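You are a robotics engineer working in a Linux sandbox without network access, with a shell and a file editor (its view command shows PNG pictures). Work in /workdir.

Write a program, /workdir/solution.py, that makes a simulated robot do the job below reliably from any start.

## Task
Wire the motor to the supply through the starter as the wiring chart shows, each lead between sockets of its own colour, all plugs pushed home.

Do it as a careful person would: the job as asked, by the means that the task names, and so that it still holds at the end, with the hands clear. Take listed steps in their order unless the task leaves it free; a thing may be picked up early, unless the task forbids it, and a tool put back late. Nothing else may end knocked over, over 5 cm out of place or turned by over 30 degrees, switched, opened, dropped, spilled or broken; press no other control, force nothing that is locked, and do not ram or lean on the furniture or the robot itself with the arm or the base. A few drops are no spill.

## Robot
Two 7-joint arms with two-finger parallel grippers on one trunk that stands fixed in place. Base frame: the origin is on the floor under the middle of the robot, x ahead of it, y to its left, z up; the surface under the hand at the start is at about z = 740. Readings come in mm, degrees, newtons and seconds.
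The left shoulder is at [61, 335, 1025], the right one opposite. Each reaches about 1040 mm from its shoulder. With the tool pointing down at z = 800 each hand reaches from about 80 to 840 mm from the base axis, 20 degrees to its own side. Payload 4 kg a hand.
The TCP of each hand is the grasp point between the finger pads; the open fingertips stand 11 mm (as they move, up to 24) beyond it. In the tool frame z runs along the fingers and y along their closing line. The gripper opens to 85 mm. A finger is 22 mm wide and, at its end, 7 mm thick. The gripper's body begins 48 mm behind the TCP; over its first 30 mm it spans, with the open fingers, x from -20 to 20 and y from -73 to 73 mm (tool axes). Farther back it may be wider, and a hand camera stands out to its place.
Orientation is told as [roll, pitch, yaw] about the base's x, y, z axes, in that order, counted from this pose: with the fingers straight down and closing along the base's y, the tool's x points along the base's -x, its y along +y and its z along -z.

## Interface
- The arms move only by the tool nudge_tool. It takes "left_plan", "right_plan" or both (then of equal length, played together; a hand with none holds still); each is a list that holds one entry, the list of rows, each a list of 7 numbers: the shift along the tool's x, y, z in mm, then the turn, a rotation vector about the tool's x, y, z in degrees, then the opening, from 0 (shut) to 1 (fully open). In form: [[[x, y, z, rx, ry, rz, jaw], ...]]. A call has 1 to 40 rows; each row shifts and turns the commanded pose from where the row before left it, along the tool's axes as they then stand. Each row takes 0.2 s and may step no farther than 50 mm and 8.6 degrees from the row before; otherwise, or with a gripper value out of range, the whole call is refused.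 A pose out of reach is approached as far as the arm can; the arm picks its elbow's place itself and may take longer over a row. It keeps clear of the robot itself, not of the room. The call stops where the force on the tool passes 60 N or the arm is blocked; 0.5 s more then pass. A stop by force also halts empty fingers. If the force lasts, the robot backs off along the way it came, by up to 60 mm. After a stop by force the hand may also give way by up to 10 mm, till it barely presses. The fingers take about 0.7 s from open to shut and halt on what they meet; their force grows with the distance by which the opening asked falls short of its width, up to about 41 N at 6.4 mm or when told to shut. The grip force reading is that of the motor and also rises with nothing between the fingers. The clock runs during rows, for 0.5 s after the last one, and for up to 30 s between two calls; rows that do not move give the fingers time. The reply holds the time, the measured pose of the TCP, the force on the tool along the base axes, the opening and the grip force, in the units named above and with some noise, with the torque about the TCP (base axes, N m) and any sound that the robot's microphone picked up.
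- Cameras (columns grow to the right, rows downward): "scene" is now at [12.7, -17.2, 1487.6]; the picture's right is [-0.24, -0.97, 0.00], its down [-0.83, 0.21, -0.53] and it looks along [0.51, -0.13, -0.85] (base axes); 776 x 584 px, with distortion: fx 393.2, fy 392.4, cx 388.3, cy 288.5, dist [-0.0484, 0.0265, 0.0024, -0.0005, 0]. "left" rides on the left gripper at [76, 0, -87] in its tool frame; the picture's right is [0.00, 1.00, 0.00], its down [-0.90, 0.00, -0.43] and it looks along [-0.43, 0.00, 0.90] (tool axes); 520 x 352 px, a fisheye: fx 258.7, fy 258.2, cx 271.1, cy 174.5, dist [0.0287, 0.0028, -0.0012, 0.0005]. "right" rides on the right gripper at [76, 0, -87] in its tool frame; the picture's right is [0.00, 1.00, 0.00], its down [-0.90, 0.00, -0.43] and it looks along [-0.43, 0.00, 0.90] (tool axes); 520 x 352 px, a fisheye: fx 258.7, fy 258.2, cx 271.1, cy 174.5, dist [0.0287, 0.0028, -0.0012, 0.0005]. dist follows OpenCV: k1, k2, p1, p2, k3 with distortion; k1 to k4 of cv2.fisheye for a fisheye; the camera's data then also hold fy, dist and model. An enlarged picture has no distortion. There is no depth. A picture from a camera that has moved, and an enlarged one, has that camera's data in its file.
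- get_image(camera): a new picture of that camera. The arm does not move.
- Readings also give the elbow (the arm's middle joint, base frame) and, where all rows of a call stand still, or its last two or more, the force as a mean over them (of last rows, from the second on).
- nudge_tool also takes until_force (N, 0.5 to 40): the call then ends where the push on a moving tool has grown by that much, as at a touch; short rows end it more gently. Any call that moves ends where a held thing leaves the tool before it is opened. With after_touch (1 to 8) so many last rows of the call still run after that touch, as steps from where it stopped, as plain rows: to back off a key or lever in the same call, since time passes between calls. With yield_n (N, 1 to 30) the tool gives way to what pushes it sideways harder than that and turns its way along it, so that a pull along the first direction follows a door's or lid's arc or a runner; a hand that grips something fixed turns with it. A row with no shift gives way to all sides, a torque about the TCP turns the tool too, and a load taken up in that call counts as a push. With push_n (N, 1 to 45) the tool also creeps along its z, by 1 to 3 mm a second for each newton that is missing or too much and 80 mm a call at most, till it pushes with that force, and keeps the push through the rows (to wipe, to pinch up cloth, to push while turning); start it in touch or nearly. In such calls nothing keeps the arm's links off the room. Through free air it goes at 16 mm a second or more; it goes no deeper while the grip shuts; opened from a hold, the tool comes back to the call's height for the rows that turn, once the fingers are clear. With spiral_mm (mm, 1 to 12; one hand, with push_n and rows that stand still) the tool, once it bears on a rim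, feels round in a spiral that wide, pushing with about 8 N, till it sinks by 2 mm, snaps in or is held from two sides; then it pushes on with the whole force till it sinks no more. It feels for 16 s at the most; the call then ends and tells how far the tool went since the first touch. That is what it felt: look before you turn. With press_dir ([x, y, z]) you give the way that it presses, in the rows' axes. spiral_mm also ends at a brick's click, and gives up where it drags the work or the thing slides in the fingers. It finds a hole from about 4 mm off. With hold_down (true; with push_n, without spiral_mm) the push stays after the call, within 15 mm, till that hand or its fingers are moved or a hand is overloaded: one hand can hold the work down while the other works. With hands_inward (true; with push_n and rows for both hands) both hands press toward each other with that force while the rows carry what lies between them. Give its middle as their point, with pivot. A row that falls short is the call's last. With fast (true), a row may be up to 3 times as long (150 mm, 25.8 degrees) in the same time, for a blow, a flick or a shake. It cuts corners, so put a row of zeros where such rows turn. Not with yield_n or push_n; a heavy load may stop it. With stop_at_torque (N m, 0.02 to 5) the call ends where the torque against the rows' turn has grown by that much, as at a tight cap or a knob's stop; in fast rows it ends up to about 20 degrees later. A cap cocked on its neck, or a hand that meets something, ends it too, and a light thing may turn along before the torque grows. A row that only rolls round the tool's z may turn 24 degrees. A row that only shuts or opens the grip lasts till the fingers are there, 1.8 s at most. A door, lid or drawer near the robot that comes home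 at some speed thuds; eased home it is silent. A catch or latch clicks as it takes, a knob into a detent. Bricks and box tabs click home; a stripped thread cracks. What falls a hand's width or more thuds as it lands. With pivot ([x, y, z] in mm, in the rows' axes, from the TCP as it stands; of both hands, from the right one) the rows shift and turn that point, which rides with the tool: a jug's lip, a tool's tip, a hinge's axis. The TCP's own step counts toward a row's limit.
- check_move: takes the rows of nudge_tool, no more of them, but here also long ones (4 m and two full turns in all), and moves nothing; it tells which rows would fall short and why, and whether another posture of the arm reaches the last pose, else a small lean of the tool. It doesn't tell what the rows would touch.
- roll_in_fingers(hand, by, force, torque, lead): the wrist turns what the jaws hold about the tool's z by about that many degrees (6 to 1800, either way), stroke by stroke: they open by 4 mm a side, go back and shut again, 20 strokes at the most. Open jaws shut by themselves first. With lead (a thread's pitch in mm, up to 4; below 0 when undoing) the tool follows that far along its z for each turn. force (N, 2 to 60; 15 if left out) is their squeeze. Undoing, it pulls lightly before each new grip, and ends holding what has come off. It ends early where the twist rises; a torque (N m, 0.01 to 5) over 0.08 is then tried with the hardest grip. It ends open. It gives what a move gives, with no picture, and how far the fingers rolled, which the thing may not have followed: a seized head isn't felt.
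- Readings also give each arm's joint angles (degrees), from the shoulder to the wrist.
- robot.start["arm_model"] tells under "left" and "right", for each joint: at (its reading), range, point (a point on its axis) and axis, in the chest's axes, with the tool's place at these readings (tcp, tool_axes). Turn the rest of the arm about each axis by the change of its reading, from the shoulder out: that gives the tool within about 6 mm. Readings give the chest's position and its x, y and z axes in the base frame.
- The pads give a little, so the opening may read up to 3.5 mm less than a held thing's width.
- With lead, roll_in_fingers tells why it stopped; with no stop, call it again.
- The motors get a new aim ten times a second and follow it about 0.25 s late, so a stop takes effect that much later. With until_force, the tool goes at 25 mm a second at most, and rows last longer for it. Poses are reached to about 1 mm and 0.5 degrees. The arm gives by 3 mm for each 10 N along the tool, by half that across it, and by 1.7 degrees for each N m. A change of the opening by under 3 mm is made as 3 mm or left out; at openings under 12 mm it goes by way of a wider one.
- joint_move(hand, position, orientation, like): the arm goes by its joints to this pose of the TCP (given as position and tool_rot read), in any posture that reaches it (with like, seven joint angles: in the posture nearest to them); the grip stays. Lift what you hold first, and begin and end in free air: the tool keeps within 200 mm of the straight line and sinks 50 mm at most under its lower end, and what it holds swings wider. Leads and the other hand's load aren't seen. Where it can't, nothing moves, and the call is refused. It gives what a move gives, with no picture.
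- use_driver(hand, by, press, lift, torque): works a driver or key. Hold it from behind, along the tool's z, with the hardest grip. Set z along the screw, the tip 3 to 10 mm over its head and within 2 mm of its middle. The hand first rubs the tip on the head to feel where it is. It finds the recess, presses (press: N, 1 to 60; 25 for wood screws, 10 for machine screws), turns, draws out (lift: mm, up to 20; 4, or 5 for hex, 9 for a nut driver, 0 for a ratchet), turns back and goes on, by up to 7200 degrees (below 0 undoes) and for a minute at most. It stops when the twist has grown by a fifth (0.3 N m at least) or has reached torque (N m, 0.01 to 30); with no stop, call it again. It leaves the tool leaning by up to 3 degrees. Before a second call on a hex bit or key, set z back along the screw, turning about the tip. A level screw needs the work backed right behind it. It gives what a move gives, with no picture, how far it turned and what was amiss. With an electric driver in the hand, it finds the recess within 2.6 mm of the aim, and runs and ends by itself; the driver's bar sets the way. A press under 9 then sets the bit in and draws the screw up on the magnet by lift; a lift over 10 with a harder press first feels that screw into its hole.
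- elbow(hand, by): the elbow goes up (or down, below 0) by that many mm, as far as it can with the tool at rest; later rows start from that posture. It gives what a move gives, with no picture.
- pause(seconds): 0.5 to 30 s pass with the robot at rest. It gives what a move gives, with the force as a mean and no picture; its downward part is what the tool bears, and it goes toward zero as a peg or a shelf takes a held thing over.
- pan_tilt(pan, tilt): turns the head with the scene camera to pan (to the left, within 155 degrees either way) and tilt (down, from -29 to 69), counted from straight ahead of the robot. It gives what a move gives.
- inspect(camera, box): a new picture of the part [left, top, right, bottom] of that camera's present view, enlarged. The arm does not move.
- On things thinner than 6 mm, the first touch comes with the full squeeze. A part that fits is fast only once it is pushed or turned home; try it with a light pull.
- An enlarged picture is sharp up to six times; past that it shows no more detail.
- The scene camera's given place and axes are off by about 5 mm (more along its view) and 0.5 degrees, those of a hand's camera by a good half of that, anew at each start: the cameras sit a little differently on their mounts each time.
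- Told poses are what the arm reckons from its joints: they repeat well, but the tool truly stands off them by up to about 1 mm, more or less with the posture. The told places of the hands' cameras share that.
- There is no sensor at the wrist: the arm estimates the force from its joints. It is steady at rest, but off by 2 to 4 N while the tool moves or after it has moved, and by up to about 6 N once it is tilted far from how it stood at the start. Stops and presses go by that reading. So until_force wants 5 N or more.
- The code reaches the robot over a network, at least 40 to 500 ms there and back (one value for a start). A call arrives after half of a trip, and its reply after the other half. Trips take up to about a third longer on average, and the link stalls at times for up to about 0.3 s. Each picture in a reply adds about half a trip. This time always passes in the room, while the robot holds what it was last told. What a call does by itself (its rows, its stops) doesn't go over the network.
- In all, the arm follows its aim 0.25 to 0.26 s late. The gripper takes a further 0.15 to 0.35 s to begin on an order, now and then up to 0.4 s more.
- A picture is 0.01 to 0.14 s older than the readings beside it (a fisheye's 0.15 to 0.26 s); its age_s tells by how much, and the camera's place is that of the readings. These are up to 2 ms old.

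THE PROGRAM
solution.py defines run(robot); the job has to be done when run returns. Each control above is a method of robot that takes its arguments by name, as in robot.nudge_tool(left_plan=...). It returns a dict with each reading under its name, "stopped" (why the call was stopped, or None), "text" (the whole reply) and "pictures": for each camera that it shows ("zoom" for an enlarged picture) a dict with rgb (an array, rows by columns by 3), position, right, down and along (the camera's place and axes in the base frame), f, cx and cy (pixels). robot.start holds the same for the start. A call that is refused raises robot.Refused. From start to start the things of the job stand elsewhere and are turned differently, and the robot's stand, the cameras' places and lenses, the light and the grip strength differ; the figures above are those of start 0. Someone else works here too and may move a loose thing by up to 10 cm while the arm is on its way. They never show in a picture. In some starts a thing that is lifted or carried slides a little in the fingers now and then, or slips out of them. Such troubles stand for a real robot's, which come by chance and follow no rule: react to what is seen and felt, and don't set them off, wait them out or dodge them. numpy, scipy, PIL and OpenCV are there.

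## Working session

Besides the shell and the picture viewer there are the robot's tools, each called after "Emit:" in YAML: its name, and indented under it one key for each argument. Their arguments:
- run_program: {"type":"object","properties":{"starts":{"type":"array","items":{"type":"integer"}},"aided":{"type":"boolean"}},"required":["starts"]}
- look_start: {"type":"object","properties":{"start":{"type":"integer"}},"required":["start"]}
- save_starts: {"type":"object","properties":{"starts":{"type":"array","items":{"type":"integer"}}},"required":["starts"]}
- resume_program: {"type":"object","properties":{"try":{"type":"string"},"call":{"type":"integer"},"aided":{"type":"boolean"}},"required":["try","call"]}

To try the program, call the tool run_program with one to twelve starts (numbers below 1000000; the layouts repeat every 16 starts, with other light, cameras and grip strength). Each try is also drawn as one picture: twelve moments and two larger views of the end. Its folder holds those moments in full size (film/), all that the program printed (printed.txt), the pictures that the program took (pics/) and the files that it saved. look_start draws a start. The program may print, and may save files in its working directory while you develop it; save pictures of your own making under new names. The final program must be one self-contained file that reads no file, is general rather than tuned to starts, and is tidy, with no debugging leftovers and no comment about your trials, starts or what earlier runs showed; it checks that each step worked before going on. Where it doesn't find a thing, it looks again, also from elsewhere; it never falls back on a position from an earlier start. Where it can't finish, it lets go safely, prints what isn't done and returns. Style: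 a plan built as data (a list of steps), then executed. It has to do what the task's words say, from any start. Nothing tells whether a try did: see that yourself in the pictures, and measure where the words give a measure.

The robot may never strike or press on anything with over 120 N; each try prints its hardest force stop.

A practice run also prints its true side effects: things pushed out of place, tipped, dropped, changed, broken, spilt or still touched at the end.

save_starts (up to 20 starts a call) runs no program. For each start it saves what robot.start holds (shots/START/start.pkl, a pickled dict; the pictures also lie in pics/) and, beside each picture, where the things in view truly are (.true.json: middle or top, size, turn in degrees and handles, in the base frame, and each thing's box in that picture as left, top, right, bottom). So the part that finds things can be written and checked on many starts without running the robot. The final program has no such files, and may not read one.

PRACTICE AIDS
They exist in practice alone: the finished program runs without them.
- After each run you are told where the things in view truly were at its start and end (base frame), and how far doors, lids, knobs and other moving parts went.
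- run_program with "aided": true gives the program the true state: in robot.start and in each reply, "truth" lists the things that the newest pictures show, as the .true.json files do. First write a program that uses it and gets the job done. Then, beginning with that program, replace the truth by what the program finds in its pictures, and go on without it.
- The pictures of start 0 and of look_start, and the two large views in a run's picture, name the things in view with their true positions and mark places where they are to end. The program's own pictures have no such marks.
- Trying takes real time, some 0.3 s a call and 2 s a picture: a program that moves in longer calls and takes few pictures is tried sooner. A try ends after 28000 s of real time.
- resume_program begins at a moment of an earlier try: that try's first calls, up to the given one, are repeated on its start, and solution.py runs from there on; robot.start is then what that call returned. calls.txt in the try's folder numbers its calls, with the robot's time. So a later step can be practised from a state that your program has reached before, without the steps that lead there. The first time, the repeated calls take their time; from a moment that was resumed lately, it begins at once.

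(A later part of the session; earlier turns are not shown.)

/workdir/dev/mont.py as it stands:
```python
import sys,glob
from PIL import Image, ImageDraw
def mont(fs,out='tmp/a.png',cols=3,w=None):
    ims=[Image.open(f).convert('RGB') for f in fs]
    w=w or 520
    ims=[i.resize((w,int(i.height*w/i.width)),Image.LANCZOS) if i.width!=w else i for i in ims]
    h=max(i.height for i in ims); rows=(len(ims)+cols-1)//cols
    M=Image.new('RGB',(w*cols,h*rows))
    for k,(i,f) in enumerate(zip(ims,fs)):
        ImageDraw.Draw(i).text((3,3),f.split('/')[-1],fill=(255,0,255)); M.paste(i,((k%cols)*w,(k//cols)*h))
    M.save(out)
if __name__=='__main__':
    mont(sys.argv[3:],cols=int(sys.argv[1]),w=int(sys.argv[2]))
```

Emit:
run_program:
  starts: [48,49,50,51,52,53,54,55,56,57,58,59]

```text
start 48: the program ran to its end; ended at 1152 s after 746 calls; force stops 0; side effects: none; picture: runs/029_start48/film.png
truly, at the start (base frame, mm): yellow lead middle [395.0, -134.0, 743.0]; yellow plug middle [502.0, -87.0, 747.0], turned -77.0 degrees; yellow plug middle [512.0, -132.0, 747.0], turned -77.0 degrees; green lead middle [513.0, 175.0, 743.0]; green plug middle [596.0, 255.0, 747.0], turned -54.0 degrees; green plug middle [623.0, 218.0, 747.0], turned -54.0 degrees; red lead middle [352.0, -344.0, 743.0]; red plug middle [459.0, -297.0, 747.0], turned -77.0 degrees; red plug middle [469.0, -342.0, 747.0], turned -77.0 degrees; blue lead middle [371.0, 44.0, 743.0]; blue plug middle [477.0, 94.0, 747.0], turned -76.0 degrees; blue plug middle [487.0, 50.0, 747.0], turned -76.0 degrees; black lead middle [280.0, -471.0, 743.0]; black plug middle [397.0, -470.0, 747.0], turned -100.0 degrees; black plug middle [388.0, -515.0, 747.0], turned -100.0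 degrees; yellow lead middle [411.0, -430.0, 743.0]
truly, at the end (base frame, mm): yellow lead middle [462.0, 47.0, 769.0]; yellow plug middle [556.0, -64.0, 785.0], turned -90.0 degrees; yellow plug middle [556.0, 152.0, 785.0], turned 90.0 degrees; green lead middle [462.0, 11.0, 779.0]; green plug middle [556.0, -100.0, 785.0], turned -90.0 degrees; green plug middle [556.0, 116.0, 785.0], turned 89.0 degrees; red lead middle [449.0, -386.0, 765.0]; red plug middle [556.0, -316.0, 785.0], turned -90.0 degrees; red plug middle [556.0, -460.0, 785.0], turned -90.0 degrees; blue lead middle [461.0, -67.0, 774.0]; blue plug middle [555.0, -172.0, 785.0], turned 89.0 degrees; blue plug middle [556.0, 44.0, 785.0], turned -90.0 degrees; black lead middle [458.0, -101.0, 775.0]; black plug middle [556.0, 8.0, 785.0], turned -90.0 degrees; black plug middle [556.0, -208.0, 785.0], turned -90.0 degrees; yellow lead middle [455.0, -310.0, 759.0]
6 to W: the red plug has slid in the fingers; looking again
L1 to 1: the plug slipped out of the fingers; looking again
All eight leads are plugged in and home.

start 49: the program ran to its end; ended at 1087 s after 746 calls; force stops 0; side effects: none; picture: runs/029_start49/film.png
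truly, at the start (base frame, mm): yellow lead middle [449.0, -92.0, 743.0]; yellow plug middle [550.0, -33.0, 747.0], turned -71.0 degrees; yellow plug middle [565.0, -76.0, 747.0], turned -71.0 degrees; green lead middle [414.0, 229.0, 743.0]; green plug middle [530.0, 244.0, 747.0], turned -94.0 degrees; green plug middle [527.0, 198.0, 747.0], turned -94.0 degrees; red lead middle [487.0, -272.0, 743.0]; red plug middle [596.0, -233.0, 747.0], turned -81.0 degrees; red plug middle [603.0, -278.0, 747.0], turned -81.0 degrees; blue lead middle [442.0, 111.0, 743.0]; blue plug middle [556.0, 134.0, 747.0], turned -90.0 degrees; blue plug middle [556.0, 88.0, 747.0], turned -90.0 degrees; black lead middle [389.0, -447.0, 743.0]; black plug middle [499.0, -407.0, 747.0], turned -81.0 degrees; black plug middle [506.0, -452.0, 747.0], turned -81.0 degrees; yellow lead middle [473.0, -374.0, 743.0]
truly, at the end (base frame, mm): yellow lead middle [562.0, 98.0, 771.0]; yellow plug middle [655.0, -14.0, 785.0], turned -90.0 degrees; yellow plug middle [656.0, 202.0, 785.0], turned 90.0 degrees; green lead middle [560.0, 61.0, 778.0]; green plug middle [656.0, -50.0, 785.0], turned -90.0 degrees; green plug middle [657.0, 166.0, 785.0], turned 90.0 degrees; red lead middle [553.0, -343.0, 772.0]; red plug middle [656.0, -410.0, 785.0], turned 84.0 degrees; red plug middle [655.0, -266.0, 785.0], turned -90.0 degrees; blue lead middle [560.0, -12.0, 769.0]; blue plug middle [656.0, 94.0, 785.0], turned -90.0 degrees; blue plug middle [656.0, -122.0, 785.0], turned -90.0 degrees; black lead middle [559.0, -50.0, 771.0]; black plug middle [656.0, 58.0, 785.0], turned -90.0 degrees; black plug middle [656.0, -158.0, 785.0], turned -90.0 degrees; yellow lead middle [555.0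, -259.0, 760.0]
L2 to 3: the plug slipped out of the fingers; looking again
C to A1: the plug slipped out of the fingers; looking again
All eight leads are plugged in and home.

start 50: the program ran to its end; ended at 1097 s after 741 calls; force stops 0; side effects: none; picture: runs/029_start50/film.png
truly, at the start (base frame, mm): yellow lead middle [409.0, -42.0, 743.0]; yellow plug middle [518.0, 1.0, 747.0], turned -80.0 degrees; yellow plug middle [526.0, -44.0, 747.0], turned -80.0 degrees; green lead middle [384.0, 319.0, 743.0]; green plug middle [496.0, 284.0, 747.0], turned -118.0 degrees; green plug middle [474.0, 244.0, 747.0], turned -118.0 degrees; red lead middle [400.0, -211.0, 743.0]; red plug middle [516.0, -193.0, 747.0], turned -92.0 degrees; red plug middle [514.0, -238.0, 747.0], turned -92.0 degrees; blue lead middle [379.0, 234.0, 743.0]; blue plug middle [484.0, 181.0, 747.0], turned -128.0 degrees; blue plug middle [454.0, 144.0, 747.0], turned -127.0 degrees; black lead middle [331.0, -377.0, 743.0]; black plug middle [446.0, -357.0, 747.0], turned -92.0 degrees; black plug middle [445.0, -403.0, 747.0], turned -91.0 degrees; yellow lead middle [473.0, -338.0, 743.0]
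truly, at the end (base frame, mm): yellow lead middle [511.0, 144.0, 764.0]; yellow plug middle [606.0, 252.0, 785.0], turned -90.0 degrees; yellow plug middle [606.0, 36.0, 785.0], turned -90.0 degrees; green lead middle [507.0, 106.0, 776.0]; green plug middle [605.0, 216.0, 785.0], turned -90.0 degrees; green plug middle [606.0, 0.0, 785.0], turned -90.0 degrees; red lead middle [496.0, -284.0, 775.0]; red plug middle [606.0, -216.0, 785.0], turned -90.0 degrees; red plug middle [605.0, -360.0, 785.0], turned -90.0 degrees; blue lead middle [511.0, 33.0, 772.0]; blue plug middle [606.0, -72.0, 785.0], turned 90.0 degrees; blue plug middle [607.0, 144.0, 785.0], turned -90.0 degrees; black lead middle [511.0, -4.0, 781.0]; black plug middle [606.0, -108.0, 785.0], turned 89.0 degrees; black plug middle [606.0, 108.0, 785.0], turned -90.0 degrees; yellow lead middle [501.0, -212.0, 768.0]
L1 to 1: the plug slipped out of the fingers; looking again
All eight leads are plugged in and home.

start 51: the program ran to its end; ended at 1136 s after 678 calls; force stops 0; side effects: none; picture: runs/029_start51/film.png
truly, at the start (base frame, mm): yellow lead middle [461.0, -121.0, 743.0]; yellow plug middle [577.0, -106.0, 747.0], turned -94.0 degrees; yellow plug middle [574.0, -152.0, 747.0], turned -94.0 degrees; green lead middle [454.0, 196.0, 743.0]; green plug middle [568.0, 219.0, 747.0], turned -90.0 degrees; green plug middle [568.0, 173.0, 747.0], turned -90.0 degrees; red lead middle [457.0, -298.0, 744.0]; red plug middle [573.0, -295.0, 747.0], turned -98.0 degrees; red plug middle [566.0, -340.0, 747.0], turned -99.0 degrees; blue lead middle [374.0, 91.0, 743.0]; blue plug middle [490.0, 81.0, 747.0], turned -106.0 degrees; blue plug middle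 [478.0, 37.0, 747.0], turned -106.0 degrees; black lead middle [470.0, -490.0, 743.0]; black plug middle [587.0, -494.0, 747.0], turned -103.0 degrees; black plug middle [576.0, -539.0, 747.0], turned -103.0 degrees; yellow lead middle [518.0, -381.0, 743.0]
truly, at the end (base frame, mm): yellow lead middle [563.0, 47.0, 764.0]; yellow plug middle [655.0, -64.0, 785.0], turned -90.0 degrees; yellow plug middle [656.0, 152.0, 785.0], turned 90.0 degrees; green lead middle [559.0, 6.0, 771.0]; green plug middle [656.0, 116.0, 785.0], turned -90.0 degrees; green plug middle [656.0, -100.0, 785.0], turned -90.0 degrees; red lead middle [559.0, -28.0, 769.0]; red plug middle [656.0, 80.0, 785.0], turned -90.0 degrees; red plug middle [656.0, -136.0, 785.0], turned -90.0 degrees; blue lead middle [564.0, -67.0, 766.0]; blue plug middle [656.0, -172.0, 785.0], turned 90.0 degrees; blue plug middle [656.0, 44.0, 785.0], turned -90.0 degrees; black lead middle [559.0, -100.0, 773.0]; black plug middle [656.0, 8.0, 785.0], turned -90.0 degrees; black plug middle [656.0, -208.0, 785.0], turned -90.0 degrees; yellow lead middle [549.0, -319.0, 764.0]
All eight leads are plugged in and home.

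start 52: the program ran to its end; ended at 1120 s after 677 calls; force stops 0; side effects: none; picture: runs/029_start52/film.png
truly, at the start (base frame, mm): yellow lead middle [404.0, -10.0, 743.0]; yellow plug middle [516.0, 25.0, 747.0], turned -84.0 degrees; yellow plug middle [521.0, -21.0, 747.0], turned -84.0 degrees; green lead middle [406.0, 286.0, 744.0]; green plug middle [511.0, 337.0, 747.0], turned -73.0 degrees; green plug middle [522.0, 294.0, 747.0], turned -78.0 degrees; red lead middle [376.0, -249.0, 744.0]; red plug middle [481.0, -197.0, 747.0], turned -74.0 degrees; red plug middle [493.0, -241.0, 747.0], turned -74.0 degrees; blue lead middle [424.0, 241.0, 744.0]; blue plug middle [538.0, 211.0, 747.0], turned -112.0 degrees; blue plug middle [517.0, 172.0, 747.0], turned -117.0 degrees; black lead middle [499.0, -420.0, 743.0]; black plug middle [609.0, -458.0, 747.0], turned -120.0 degrees; black plug middle [586.0, -498.0, 747.0], turned -120.0 degrees; yellow lead middle [295.0, -281.0, 743.0]
truly, at the end (base frame, mm): yellow lead middle [461.0, 144.0, 764.0]; yellow plug middle [556.0, 252.0, 785.0], turned -90.0 degrees; yellow plug middle [556.0, 36.0, 785.0], turned -90.0 degrees; green lead middle [458.0, 108.0, 775.0]; green plug middle [557.0, 216.0, 785.0], turned -90.0 degrees; green plug middle [556.0, 0.0, 785.0], turned -90.0 degrees; red lead middle [453.0, -293.0, 772.0]; red plug middle [556.0, -360.0, 785.0], turned 89.0 degrees; red plug middle [556.0, -216.0, 785.0], turned -90.0 degrees; blue lead middle [461.0, 38.0, 765.0]; blue plug middle [556.0, 144.0, 785.0], turned -90.0 degrees; blue plug middle [556.0, -72.0, 785.0], turned -90.0 degrees; black lead middle [461.0, -4.0, 780.0]; black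 plug middle [556.0, -108.0, 785.0], turned 90.0 degrees; black plug middle [555.0, 108.0, 785.0], turned -90.0 degrees; yellow lead middle [453.0, -212.0, 770.0]
All eight leads are plugged in and home.

start 53: the program ran to its end; ended at 1128 s after 681 calls; force stops 0; side effects: none; picture: runs/029_start53/film.png
truly, at the start (base frame, mm): yellow lead middle [384.0, 15.0, 743.0]; yellow plug middle [496.0, 48.0, 747.0], turned -85.0 degrees; yellow plug middle [500.0, 2.0, 747.0], turned -85.0 degrees; green lead middle [342.0, 334.0, 743.0]; green plug middle [459.0, 342.0, 747.0], turned -97.0 degrees; green plug middle [453.0, 297.0, 747.0], turned -97.0 degrees; red lead middle [391.0, -129.0, 743.0]; red plug middle [506.0, -114.0, 747.0], turned -94.0 degrees; red plug middle [503.0, -160.0, 747.0], turned -94.0 degrees; blue lead middle [249.0, 144.0, 741.0]; blue plug middle [358.0, 185.0, 747.0], turned -80.0 degrees; blue plug middle [365.0, 140.0, 747.0], turned -83.0 degrees; black lead middle [379.0, -416.0, 743.0]; black plug middle [472.0, -346.0, 747.0], turned -64.0 degrees; black plug middle [492.0, -387.0, 747.0], turned -64.0 degrees; yellow lead middle [384.0, -314.0, 743.0]
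truly, at the end (base frame, mm): yellow lead middle [463.0, 198.0, 768.0]; yellow plug middle [556.0, 86.0, 785.0], turned -90.0 degrees; yellow plug middle [556.0, 302.0, 785.0], turned 90.0 degrees; green lead middle [458.0, 156.0, 774.0]; green plug middle [556.0, 266.0, 785.0], turned -90.0 degrees; green plug middle [556.0, 50.0, 785.0], turned -90.0 degrees; red lead middle [449.0, -239.0, 765.0]; red plug middle [556.0, -166.0, 785.0], turned -90.0 degrees; red plug middle [556.0, -310.0, 785.0], turned -90.0 degrees; blue lead middle [461.0, 86.0, 764.0]; blue plug middle [556.0, 194.0, 785.0], turned -90.0 degrees; blue plug middle [556.0, -22.0, 785.0], turned -90.0 degrees; black lead middle [458.0, 50.0, 774.0]; black plug middle [556.0, 158.0, 785.0], turned -90.0 degrees; black plug middle [556.0, -58.0, 785.0], turned -90.0 degrees; yellow lead middle [462.0, -167.0, 765.0]
All eight leads are plugged in and home.

start 54: the program ran to its end; ended at 1073 s after 711 calls; force stops 0; side effects: none; picture: runs/029_start54/film.png
truly, at the start (base frame, mm): yellow lead middle [452.0, -113.0, 743.0]; yellow plug middle [540.0, -36.0, 747.0], turned -60.0 degrees; yellow plug middle [563.0, -75.0, 747.0], turned -60.0 degrees; green lead middle [435.0, 239.0, 743.0]; green plug middle [549.0, 266.0, 747.0], turned -88.0 degrees; green plug middle [551.0, 221.0, 747.0], turned -88.0 degrees; red lead middle [501.0, -244.0, 743.0]; red plug middle [614.0, -216.0, 747.0], turned -88.0 degrees; red plug middle [616.0, -262.0, 747.0], turned -88.0 degrees; blue lead middle [421.0, 141.0, 743.0]; blue plug middle [535.0, 166.0, 747.0], turned -89.0 degrees; blue plug middle [536.0, 120.0, 747.0], turned -89.0 degrees; black lead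 middle [455.0, -479.0, 743.0]; black plug middle [552.0, -415.0, 747.0], turned -68.0 degrees; black plug middle [570.0, -457.0, 747.0], turned -68.0 degrees; yellow lead middle [411.0, -374.0, 743.0]
truly, at the end (base frame, mm): yellow lead middle [562.0, 94.0, 764.0]; yellow plug middle [656.0, 202.0, 785.0], turned -90.0 degrees; yellow plug middle [656.0, -14.0, 785.0], turned -90.0 degrees; green lead middle [558.0, 56.0, 771.0]; green plug middle [656.0, 166.0, 785.0], turned -90.0 degrees; green plug middle [655.0, -50.0, 785.0], turned -90.0 degrees; red lead middle [548.0, -333.0, 769.0]; red plug middle [656.0, -266.0, 785.0], turned -90.0 degrees; red plug middle [655.0, -410.0, 785.0], turned -90.0 degrees; blue lead middle [564.0, -17.0, 766.0]; blue plug middle [656.0, -122.0, 785.0], turned 90.0 degrees; blue plug middle [656.0, 94.0, 785.0], turned -90.0 degrees; black lead middle [558.0, -49.0, 773.0]; black plug middle [656.0, 58.0, 785.0], turned -90.0 degrees; black plug middle [656.0, -158.0, 785.0], turned -90.0 degrees; yellow lead middle [554.0, -258.0, 762.0]
All eight leads are plugged in and home.

start 55: the program ran to its end; ended at 945 s after 685 calls; force stops 0; side effects: none; picture: runs/029_start55/film.png
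truly, at the start (base frame, mm): yellow lead middle [505.0, -92.0, 743.0]; yellow plug middle [622.0, -86.0, 747.0], turned -98.0 degrees; yellow plug middle [615.0, -131.0, 747.0], turned -98.0 degrees; green lead middle [410.0, 149.0, 743.0]; green plug middle [515.0, 199.0, 747.0], turned -76.0 degrees; green plug middle [527.0, 155.0, 747.0], turned -76.0 degrees; red lead middle [437.0, -270.0, 743.0]; red plug middle [553.0, -277.0, 747.0], turned -104.0 degrees; red plug middle [542.0, -321.0, 747.0], turned -104.0 degrees; blue lead middle [420.0, 62.0, 743.0]; blue plug middle [531.0, 99.0, 747.0], turned -83.0 degrees; blue plug middle [537.0, 53.0, 747.0], turned -83.0 degrees; black lead middle [528.0, -566.0, 743.0]; black plug middle [626.0, -502.0, 747.0], turned -68.0 degrees; black plug middle [643.0, -545.0, 747.0], turned -68.0 degrees; yellow lead middle [517.0, -360.0, 743.0]
truly, at the end (base frame, mm): yellow lead middle [564.0, 47.0, 765.0]; yellow plug middle [656.0, -64.0, 785.0], turned -90.0 degrees; yellow plug middle [657.0, 152.0, 785.0], turned 89.0 degrees; green lead middle [558.0, 7.0, 772.0]; green plug middle [656.0, 116.0, 785.0], turned -90.0 degrees; green plug middle [655.0, -100.0, 785.0], turned -90.0 degrees; red lead middle [548.0, -384.0, 772.0]; red plug middle [656.0, -316.0, 785.0], turned -90.0 degrees; red plug middle [656.0, -460.0, 785.0], turned -90.0 degrees; blue lead middle [561.0, -67.0, 769.0]; blue plug middle [656.0, -172.0, 785.0], turned 90.0 degrees; blue plug middle [656.0, 44.0, 785.0], turned -90.0 degrees; black lead middle [557.0, -99.0, 774.0]; black plug middle [655.0, 8.0, 785.0], turned -90.0 degrees; black plug middle [656.0, -208.0, 785.0], turned -91.0 degrees; yellow lead middle [549.0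, -316.0, 764.0]
All eight leads are plugged in and home.

start 56: the program ran to its end; ended at 1150 s after 715 calls; force stops 0; side effects: none; picture: runs/029_start56/film.png
truly, at the start (base frame, mm): yellow lead middle [495.0, -90.0, 743.0]; yellow plug middle [604.0, -46.0, 747.0], turned -79.0 degrees; yellow plug middle [612.0, -91.0, 747.0], turned -79.0 degrees; green lead middle [633.0, 245.0, 743.0]; green plug middle [733.0, 305.0, 747.0], turned -70.0 degrees; green plug middle [749.0, 262.0, 747.0], turned -70.0 degrees; red lead middle [512.0, -286.0, 744.0]; red plug middle [613.0, -229.0, 747.0], turned -70.0 degrees; red plug middle [629.0, -271.0, 747.0], turned -73.0 degrees; blue lead middle [560.0, 142.0, 745.0]; blue plug middle [679.0, 169.0, 747.0], turned -85.0 degrees; blue plug middle [670.0, 131.0, 747.0], turned -81.0 degrees; black lead middle [455.0, -487.0, 743.0]; black plug middle [560.0, -434.0, 747.0], turned -75.0 degrees; black plug middle [572.0, -479.0, 747.0], turned -75.0 degrees; yellow lead middle [473.0, -304.0, 743.0]
truly, at the end (base frame, mm): yellow lead middle [603.0, -277.0, 769.0]; yellow plug middle [705.0, -338.0, 785.0], turned 90.0 degrees; yellow plug middle [706.0, -194.0, 785.0], turned -90.0 degrees; green lead middle [608.0, 58.0, 771.0]; green plug middle [705.0, 166.0, 785.0], turned -90.0 degrees; green plug middle [706.0, -50.0, 785.0], turned -90.0 degrees; red lead middle [598.0, -338.0, 766.0]; red plug middle [705.0, -266.0, 785.0], turned -90.0 degrees; red plug middle [705.0, -410.0, 785.0], turned -90.0 degrees; blue lead middle [615.0, -18.0, 767.0]; blue plug middle [706.0, -122.0, 785.0], turned 89.0 degrees; blue plug middle [706.0, 94.0, 785.0], turned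 -90.0 degrees; black lead middle [608.0, -49.0, 774.0]; black plug middle [706.0, 58.0, 785.0], turned -90.0 degrees; black plug middle [706.0, -158.0, 785.0], turned -90.0 degrees; yellow lead middle [613.0, 95.0, 765.0]
4 to V: something is in the way of the fingers; looking again
All eight leads are plugged in and home.

start 57: the program ran to its end; ended at 1264 s after 710 calls; force stops 0; side effects: none; picture: runs/029_start57/film.png
truly, at the start (base frame, mm): yellow lead middle [381.0, 8.0, 743.0]; yellow plug middle [497.0, 19.0, 747.0], turned -96.0 degrees; yellow plug middle [493.0, -27.0, 747.0], turned -96.0 degrees; green lead middle [500.0, 338.0, 743.0]; green plug middle [616.0, 355.0, 747.0], turned -92.0 degrees; green plug middle [614.0, 310.0, 747.0], turned -92.0 degrees; red lead middle [389.0, -201.0, 743.0]; red plug middle [505.0, -187.0, 747.0], turned -94.0 degrees; red plug middle [501.0, -233.0, 747.0], turned -94.0 degrees; blue lead middle [341.0, 205.0, 743.0]; blue plug middle [457.0, 200.0, 747.0], turned -104.0 degrees; blue plug middle [447.0, 155.0, 747.0], turned -104.0 degrees; black lead middle [296.0, -366.0, 743.0]; black plug middle [413.0, -363.0, 747.0], turned -100.0 degrees; black plug middle [405.0, -409.0, 747.0], turned -100.0 degrees; yellow lead middle [324.0, -269.0, 743.0]
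truly, at the end (base frame, mm): yellow lead middle [464.0, 148.0, 764.0]; yellow plug middle [556.0, 36.0, 785.0], turned -90.0 degrees; yellow plug middle [556.0, 252.0, 785.0], turned 90.0 degrees; green lead middle [462.0, 113.0, 781.0]; green plug middle [556.0, 0.0, 785.0], turned -90.0 degrees; green plug middle [556.0, 216.0, 785.0], turned 90.0 degrees; red lead middle [460.0, 71.0, 768.0]; red plug middle [556.0, 180.0, 785.0], turned -90.0 degrees; red plug middle [556.0, -36.0, 785.0], turned -90.0 degrees; blue lead middle [463.0, 33.0, 775.0]; blue plug middle [556.0, -72.0, 785.0], turned 93.0 degrees; blue plug middle [556.0, 144.0, 785.0], turned -90.0 degrees; black lead middle [460.0, -4.0, 781.0]; black plug middle [556.0, -108.0, 785.0], turned 90.0 degrees; black plug middle [555.0, 108.0, 785.0], turned -90.0 degrees; yellow lead middle [454.0, -216.0, 772.0]
All eight leads are plugged in and home.

start 58: the program ran to its end; ended at 1060 s after 691 calls; force stops 0; side effects: none; picture: runs/029_start58/film.png
truly, at the start (base frame, mm): yellow lead middle [444.0, 27.0, 743.0]; yellow plug middle [560.0, 17.0, 747.0], turned -106.0 degrees; yellow plug middle [548.0, -27.0, 747.0], turned -106.0 degrees; green lead middle [551.0, 411.0, 743.0]; green plug middle [659.0, 367.0, 747.0], turned -124.0 degrees; green plug middle [634.0, 328.0, 747.0], turned -124.0 degrees; red lead middle [404.0, -144.0, 747.0]; red plug middle [509.0, -179.0, 747.0], turned 81.0 degrees; red plug middle [460.0, -237.0, 747.0], turned 20.0 degrees; blue lead middle [444.0, 198.0, 743.0]; blue plug middle [556.0, 231.0, 747.0], turned -85.0 degrees; blue plug middle [560.0, 185.0, 747.0], turned -85.0 degrees; black lead middle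 [377.0, -423.0, 743.0]; black plug middle [488.0, -385.0, 747.0], turned -82.0 degrees; black plug middle [494.0, -430.0, 747.0], turned -82.0 degrees; yellow lead middle [363.0, -271.0, 743.0]
truly, at the end (base frame, mm): yellow lead middle [514.0, 147.0, 767.0]; yellow plug middle [606.0, 36.0, 785.0], turned -90.0 degrees; yellow plug middle [606.0, 252.0, 785.0], turned 89.0 degrees; green lead middle [508.0, 106.0, 775.0]; green plug middle [607.0, 216.0, 785.0], turned -90.0 degrees; green plug middle [606.0, 0.0, 785.0], turned -90.0 degrees; red lead middle [512.0, 70.0, 769.0]; red plug middle [606.0, 180.0, 785.0], turned 90.0 degrees; red plug middle [606.0, -36.0, 785.0], turned -90.0 degrees; blue lead middle [515.0, 33.0, 768.0]; blue plug middle [606.0, -72.0, 785.0], turned -90.0 degrees; blue plug middle [606.0, 144.0, 785.0], turned -90.0 degrees; black lead middle [508.0, 1.0, 777.0]; black plug middle [606.0, 108.0, 785.0], turned -90.0 degrees; black plug middle [606.0, -108.0, 785.0], turned -90.0 degrees; yellow lead middle [506.0, -222.0, 772.0]
All eight leads are plugged in and home.

start 59: the program ran to its end; ended at 1201 s after 661 calls; force stops 0; side effects: none; picture: runs/029_start59/film.png
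truly, at the start (base frame, mm): yellow lead middle [523.0, 11.0, 743.0]; yellow plug middle [625.0, 65.0, 747.0], turned -74.0 degrees; yellow plug middle [640.0, 23.0, 747.0], turned -73.0 degrees; green lead middle [487.0, 316.0, 743.0]; green plug middle [579.0, 388.0, 747.0], turned -63.0 degrees; green plug middle [600.0, 347.0, 747.0], turned -63.0 degrees; red lead middle [466.0, -137.0, 743.0]; red plug middle [580.0, -111.0, 747.0], turned -88.0 degrees; red plug middle [581.0, -157.0, 747.0], turned -88.0 degrees; blue lead middle [384.0, 168.0, 743.0]; blue plug middle [481.0, 232.0, 747.0], turned -68.0 degrees; blue plug middle [499.0, 189.0, 747.0], turned -68.0 degrees; black lead middle [542.0, -405.0, 743.0]; black plug middle [656.0, -382.0, 747.0], turned -90.0 degrees; black plug middle [657.0, -428.0, 747.0], turned -90.0 degrees; yellow lead middle [514.0, -278.0, 743.0]
truly, at the end (base frame, mm): yellow lead middle [564.0, 197.0, 766.0]; yellow plug middle [656.0, 86.0, 785.0], turned -90.0 degrees; yellow plug middle [656.0, 302.0, 785.0], turned 89.0 degrees; green lead middle [558.0, 158.0, 773.0]; green plug middle [657.0, 266.0, 785.0], turned -90.0 degrees; green plug middle [656.0, 50.0, 785.0], turned -90.0 degrees; red lead middle [550.0, -228.0, 765.0]; red plug middle [656.0, -166.0, 785.0], turned -90.0 degrees; red plug middle [655.0, -310.0, 785.0], turned -90.0 degrees; blue lead middle [560.0, 87.0, 766.0]; blue plug middle [656.0, 194.0, 785.0], turned -90.0 degrees; blue plug middle [655.0, -22.0, 785.0], turned -90.0 degrees; black lead middle [558.0, 51.0, 774.0]; black plug middle [656.0, 158.0, 785.0], turned -90.0 degrees; black plug middle [656.0, -58.0, 785.0], turned -90.0 degrees; yellow lead middle [556.0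, -172.0, 770.0]
All eight leads are plugged in and home.
```

```bash
cd /workdir && for d in runs/029_start*; do echo -n "${d#runs/029_} gaps: "; grep '^  gap' $d/log.txt | tail -16 | sed -E 's/  gap (\S+) \[ *(\S+) .*/\1:\2/' | tr '\n' ' '; echo -n " snaps:"; grep -c 'snap' $d/log.txt; done; python3 dev/ins.py runs/029_start* | grep -E '!!' | cut -c1-150; python3 dev/mont.py 4 400 runs/029_start49/$(grep -B1 '^  gap W' runs/029_start49/log.txt | tail -2 | awk '/saved/{printf "%03d_held.jpg",$2}') runs/029_start57/$(grep -B1 '^  gap A2' runs/029_start57/log.txt | tail -2 | awk '/saved/{printf "%03d_held.jpg",$2}'); cp tmp/a.png tmp/b.png; python3 dev/mont.py 3 620 $(for d in runs/029_start*; do ls $d/*map.jpg | tail -1; done)
```

```text
start48 gaps: L1:-0.1 L2:-1.1 L3:-0.6 N:-0.6 C:-0.2 1:-0.6 3:-1.1 5:0.3 A2:-0.1 A1:-0.8 2:-0.5 4:-0.1 6:-0.5 U:-0.5 V:-0.1 W:-0.7  snaps:16
start49 gaps: L1:0.2 L2:-0.8 L3:-0.1 N:-0.9 C:-0.9 1:0.9 3:-0.1 5:0.2 A2:-0.5 A1:-0.8 2:-0.6 4:-0.6 6:0.6 U:0.5 V:-0.4 W:-0.2  snaps:16
start50 gaps: L1:-0.2 L2:0.8 L3:-0.3 N:-0.3 C:-0.8 1:0.2 3:-0.3 5:-0.4 A2:-0.6 A1:-1.1 2:-0.9 4:-1.1 6:-0.6 U:-0.4 V:-1.7 W:-0.5  snaps:16
start51 gaps: L1:-0.1 L2:-0.4 L3:0.6 N:-0.2 C:-0.4 1:0.9 3:-0.7 5:-0.2 A2:-0.3 A1:-1.1 2:0.1 4:-0.9 6:0.2 U:-0.4 V:-1.1 W:-0.9  snaps:16
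start52 gaps: L1:-0.6 L2:-0.8 L3:-0.7 N:-0.2 C:0.1 1:-0.7 3:-1. 5:-0.7 A2:-0.7 A1:-0.4 2:-0.5 4:-0.8 6:-0.8 U:-0.4 V:-1. W:-0.8  snaps:16
start53 gaps: L1:0.2 L2:-0.5 L3:0. N:0.6 C:-0.7 1:-0.2 3:-0.3 5:0.3 A2:-0.4 A1:-0.5 2:-0.4 4:-0.8 6:-0.8 U:1.3 V:-0.8 W:-0.6  snaps:16
start54 gaps: L1:-0.6 L2:-1. L3:-0.4 N:-0.4 C:-0.9 1:-0.5 3:-0. 5:-0.8 A2:-0.6 A1:-1.2 2:0.1 4:-0.4 6:-0.1 U:0.8 V:-0.7 W:1.  snaps:16
start55 gaps: L1:0.8 L2:0.4 L3:1.3 N:0.8 C:1.1 1:0.8 3:1.1 5:-0.5 A2:-0.3 A1:-0.1 2:-0.4 4:-1.1 6:-1.1 U:-0.8 V:-1.5 W:-1.7  snaps:16
start56 gaps: L1:-0.1 L2:0.6 L3:-0.3 N:-0.5 C:-0.4 1:0.6 3:-0.7 5:0.7 A2:-0.1 A1:-0.8 2:0.7 4:-0.6 6:1. U:0.6 V:-0.7 W:0.3  snaps:16
start57 gaps: L1:0.3 L2:-0.6 L3:-0. N:0.1 C:0.1 1:-0.5 3:-0.6 5:-1.3 A2:-0.7 A1:-1.3 2:-0. 4:-0.8 6:-0.2 U:-0.3 V:-0.6 W:-0.5  snaps:16
start58 gaps: L1:-0.3 L2:-1.4 L3:-0.5 N:-0.4 C:-1.6 1:-0.6 3:-0.8 5:-0.7 A2:-0.7 A1:-1.2 2:0.2 4:-0.9 6:-0. U:1.2 V:0.5 W:-0.5  snaps:16
start59 gaps: L1:1.2 L2:-0.2 L3:0.5 N:-0.5 C:-0.6 1:-0.2 3:0. 5:-1. A2:0.9 A1:-1.3 2:0.4 4:-1. 6:-0.6 U:-1.4 V:-1.4 W:-0.6  snaps:16
r red a-11 t0 l5: |W#20 f(-0.3,-5.4) !!the red plug has slid in the fingers
l blu a-11 t0 l15: !!the plug slipped out of the fingers
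l gre a-7 t0 l15: !!the plug slipped out of the fingers
r bla a-11 t0 l15: !!the plug slipped out of the fingers
l gre a-11 t0 l15: thud stopped in row 6  !!the plug slipped out of the fingers
r gre a-7 t0 l22: !!mething is in the way of the fingers
```

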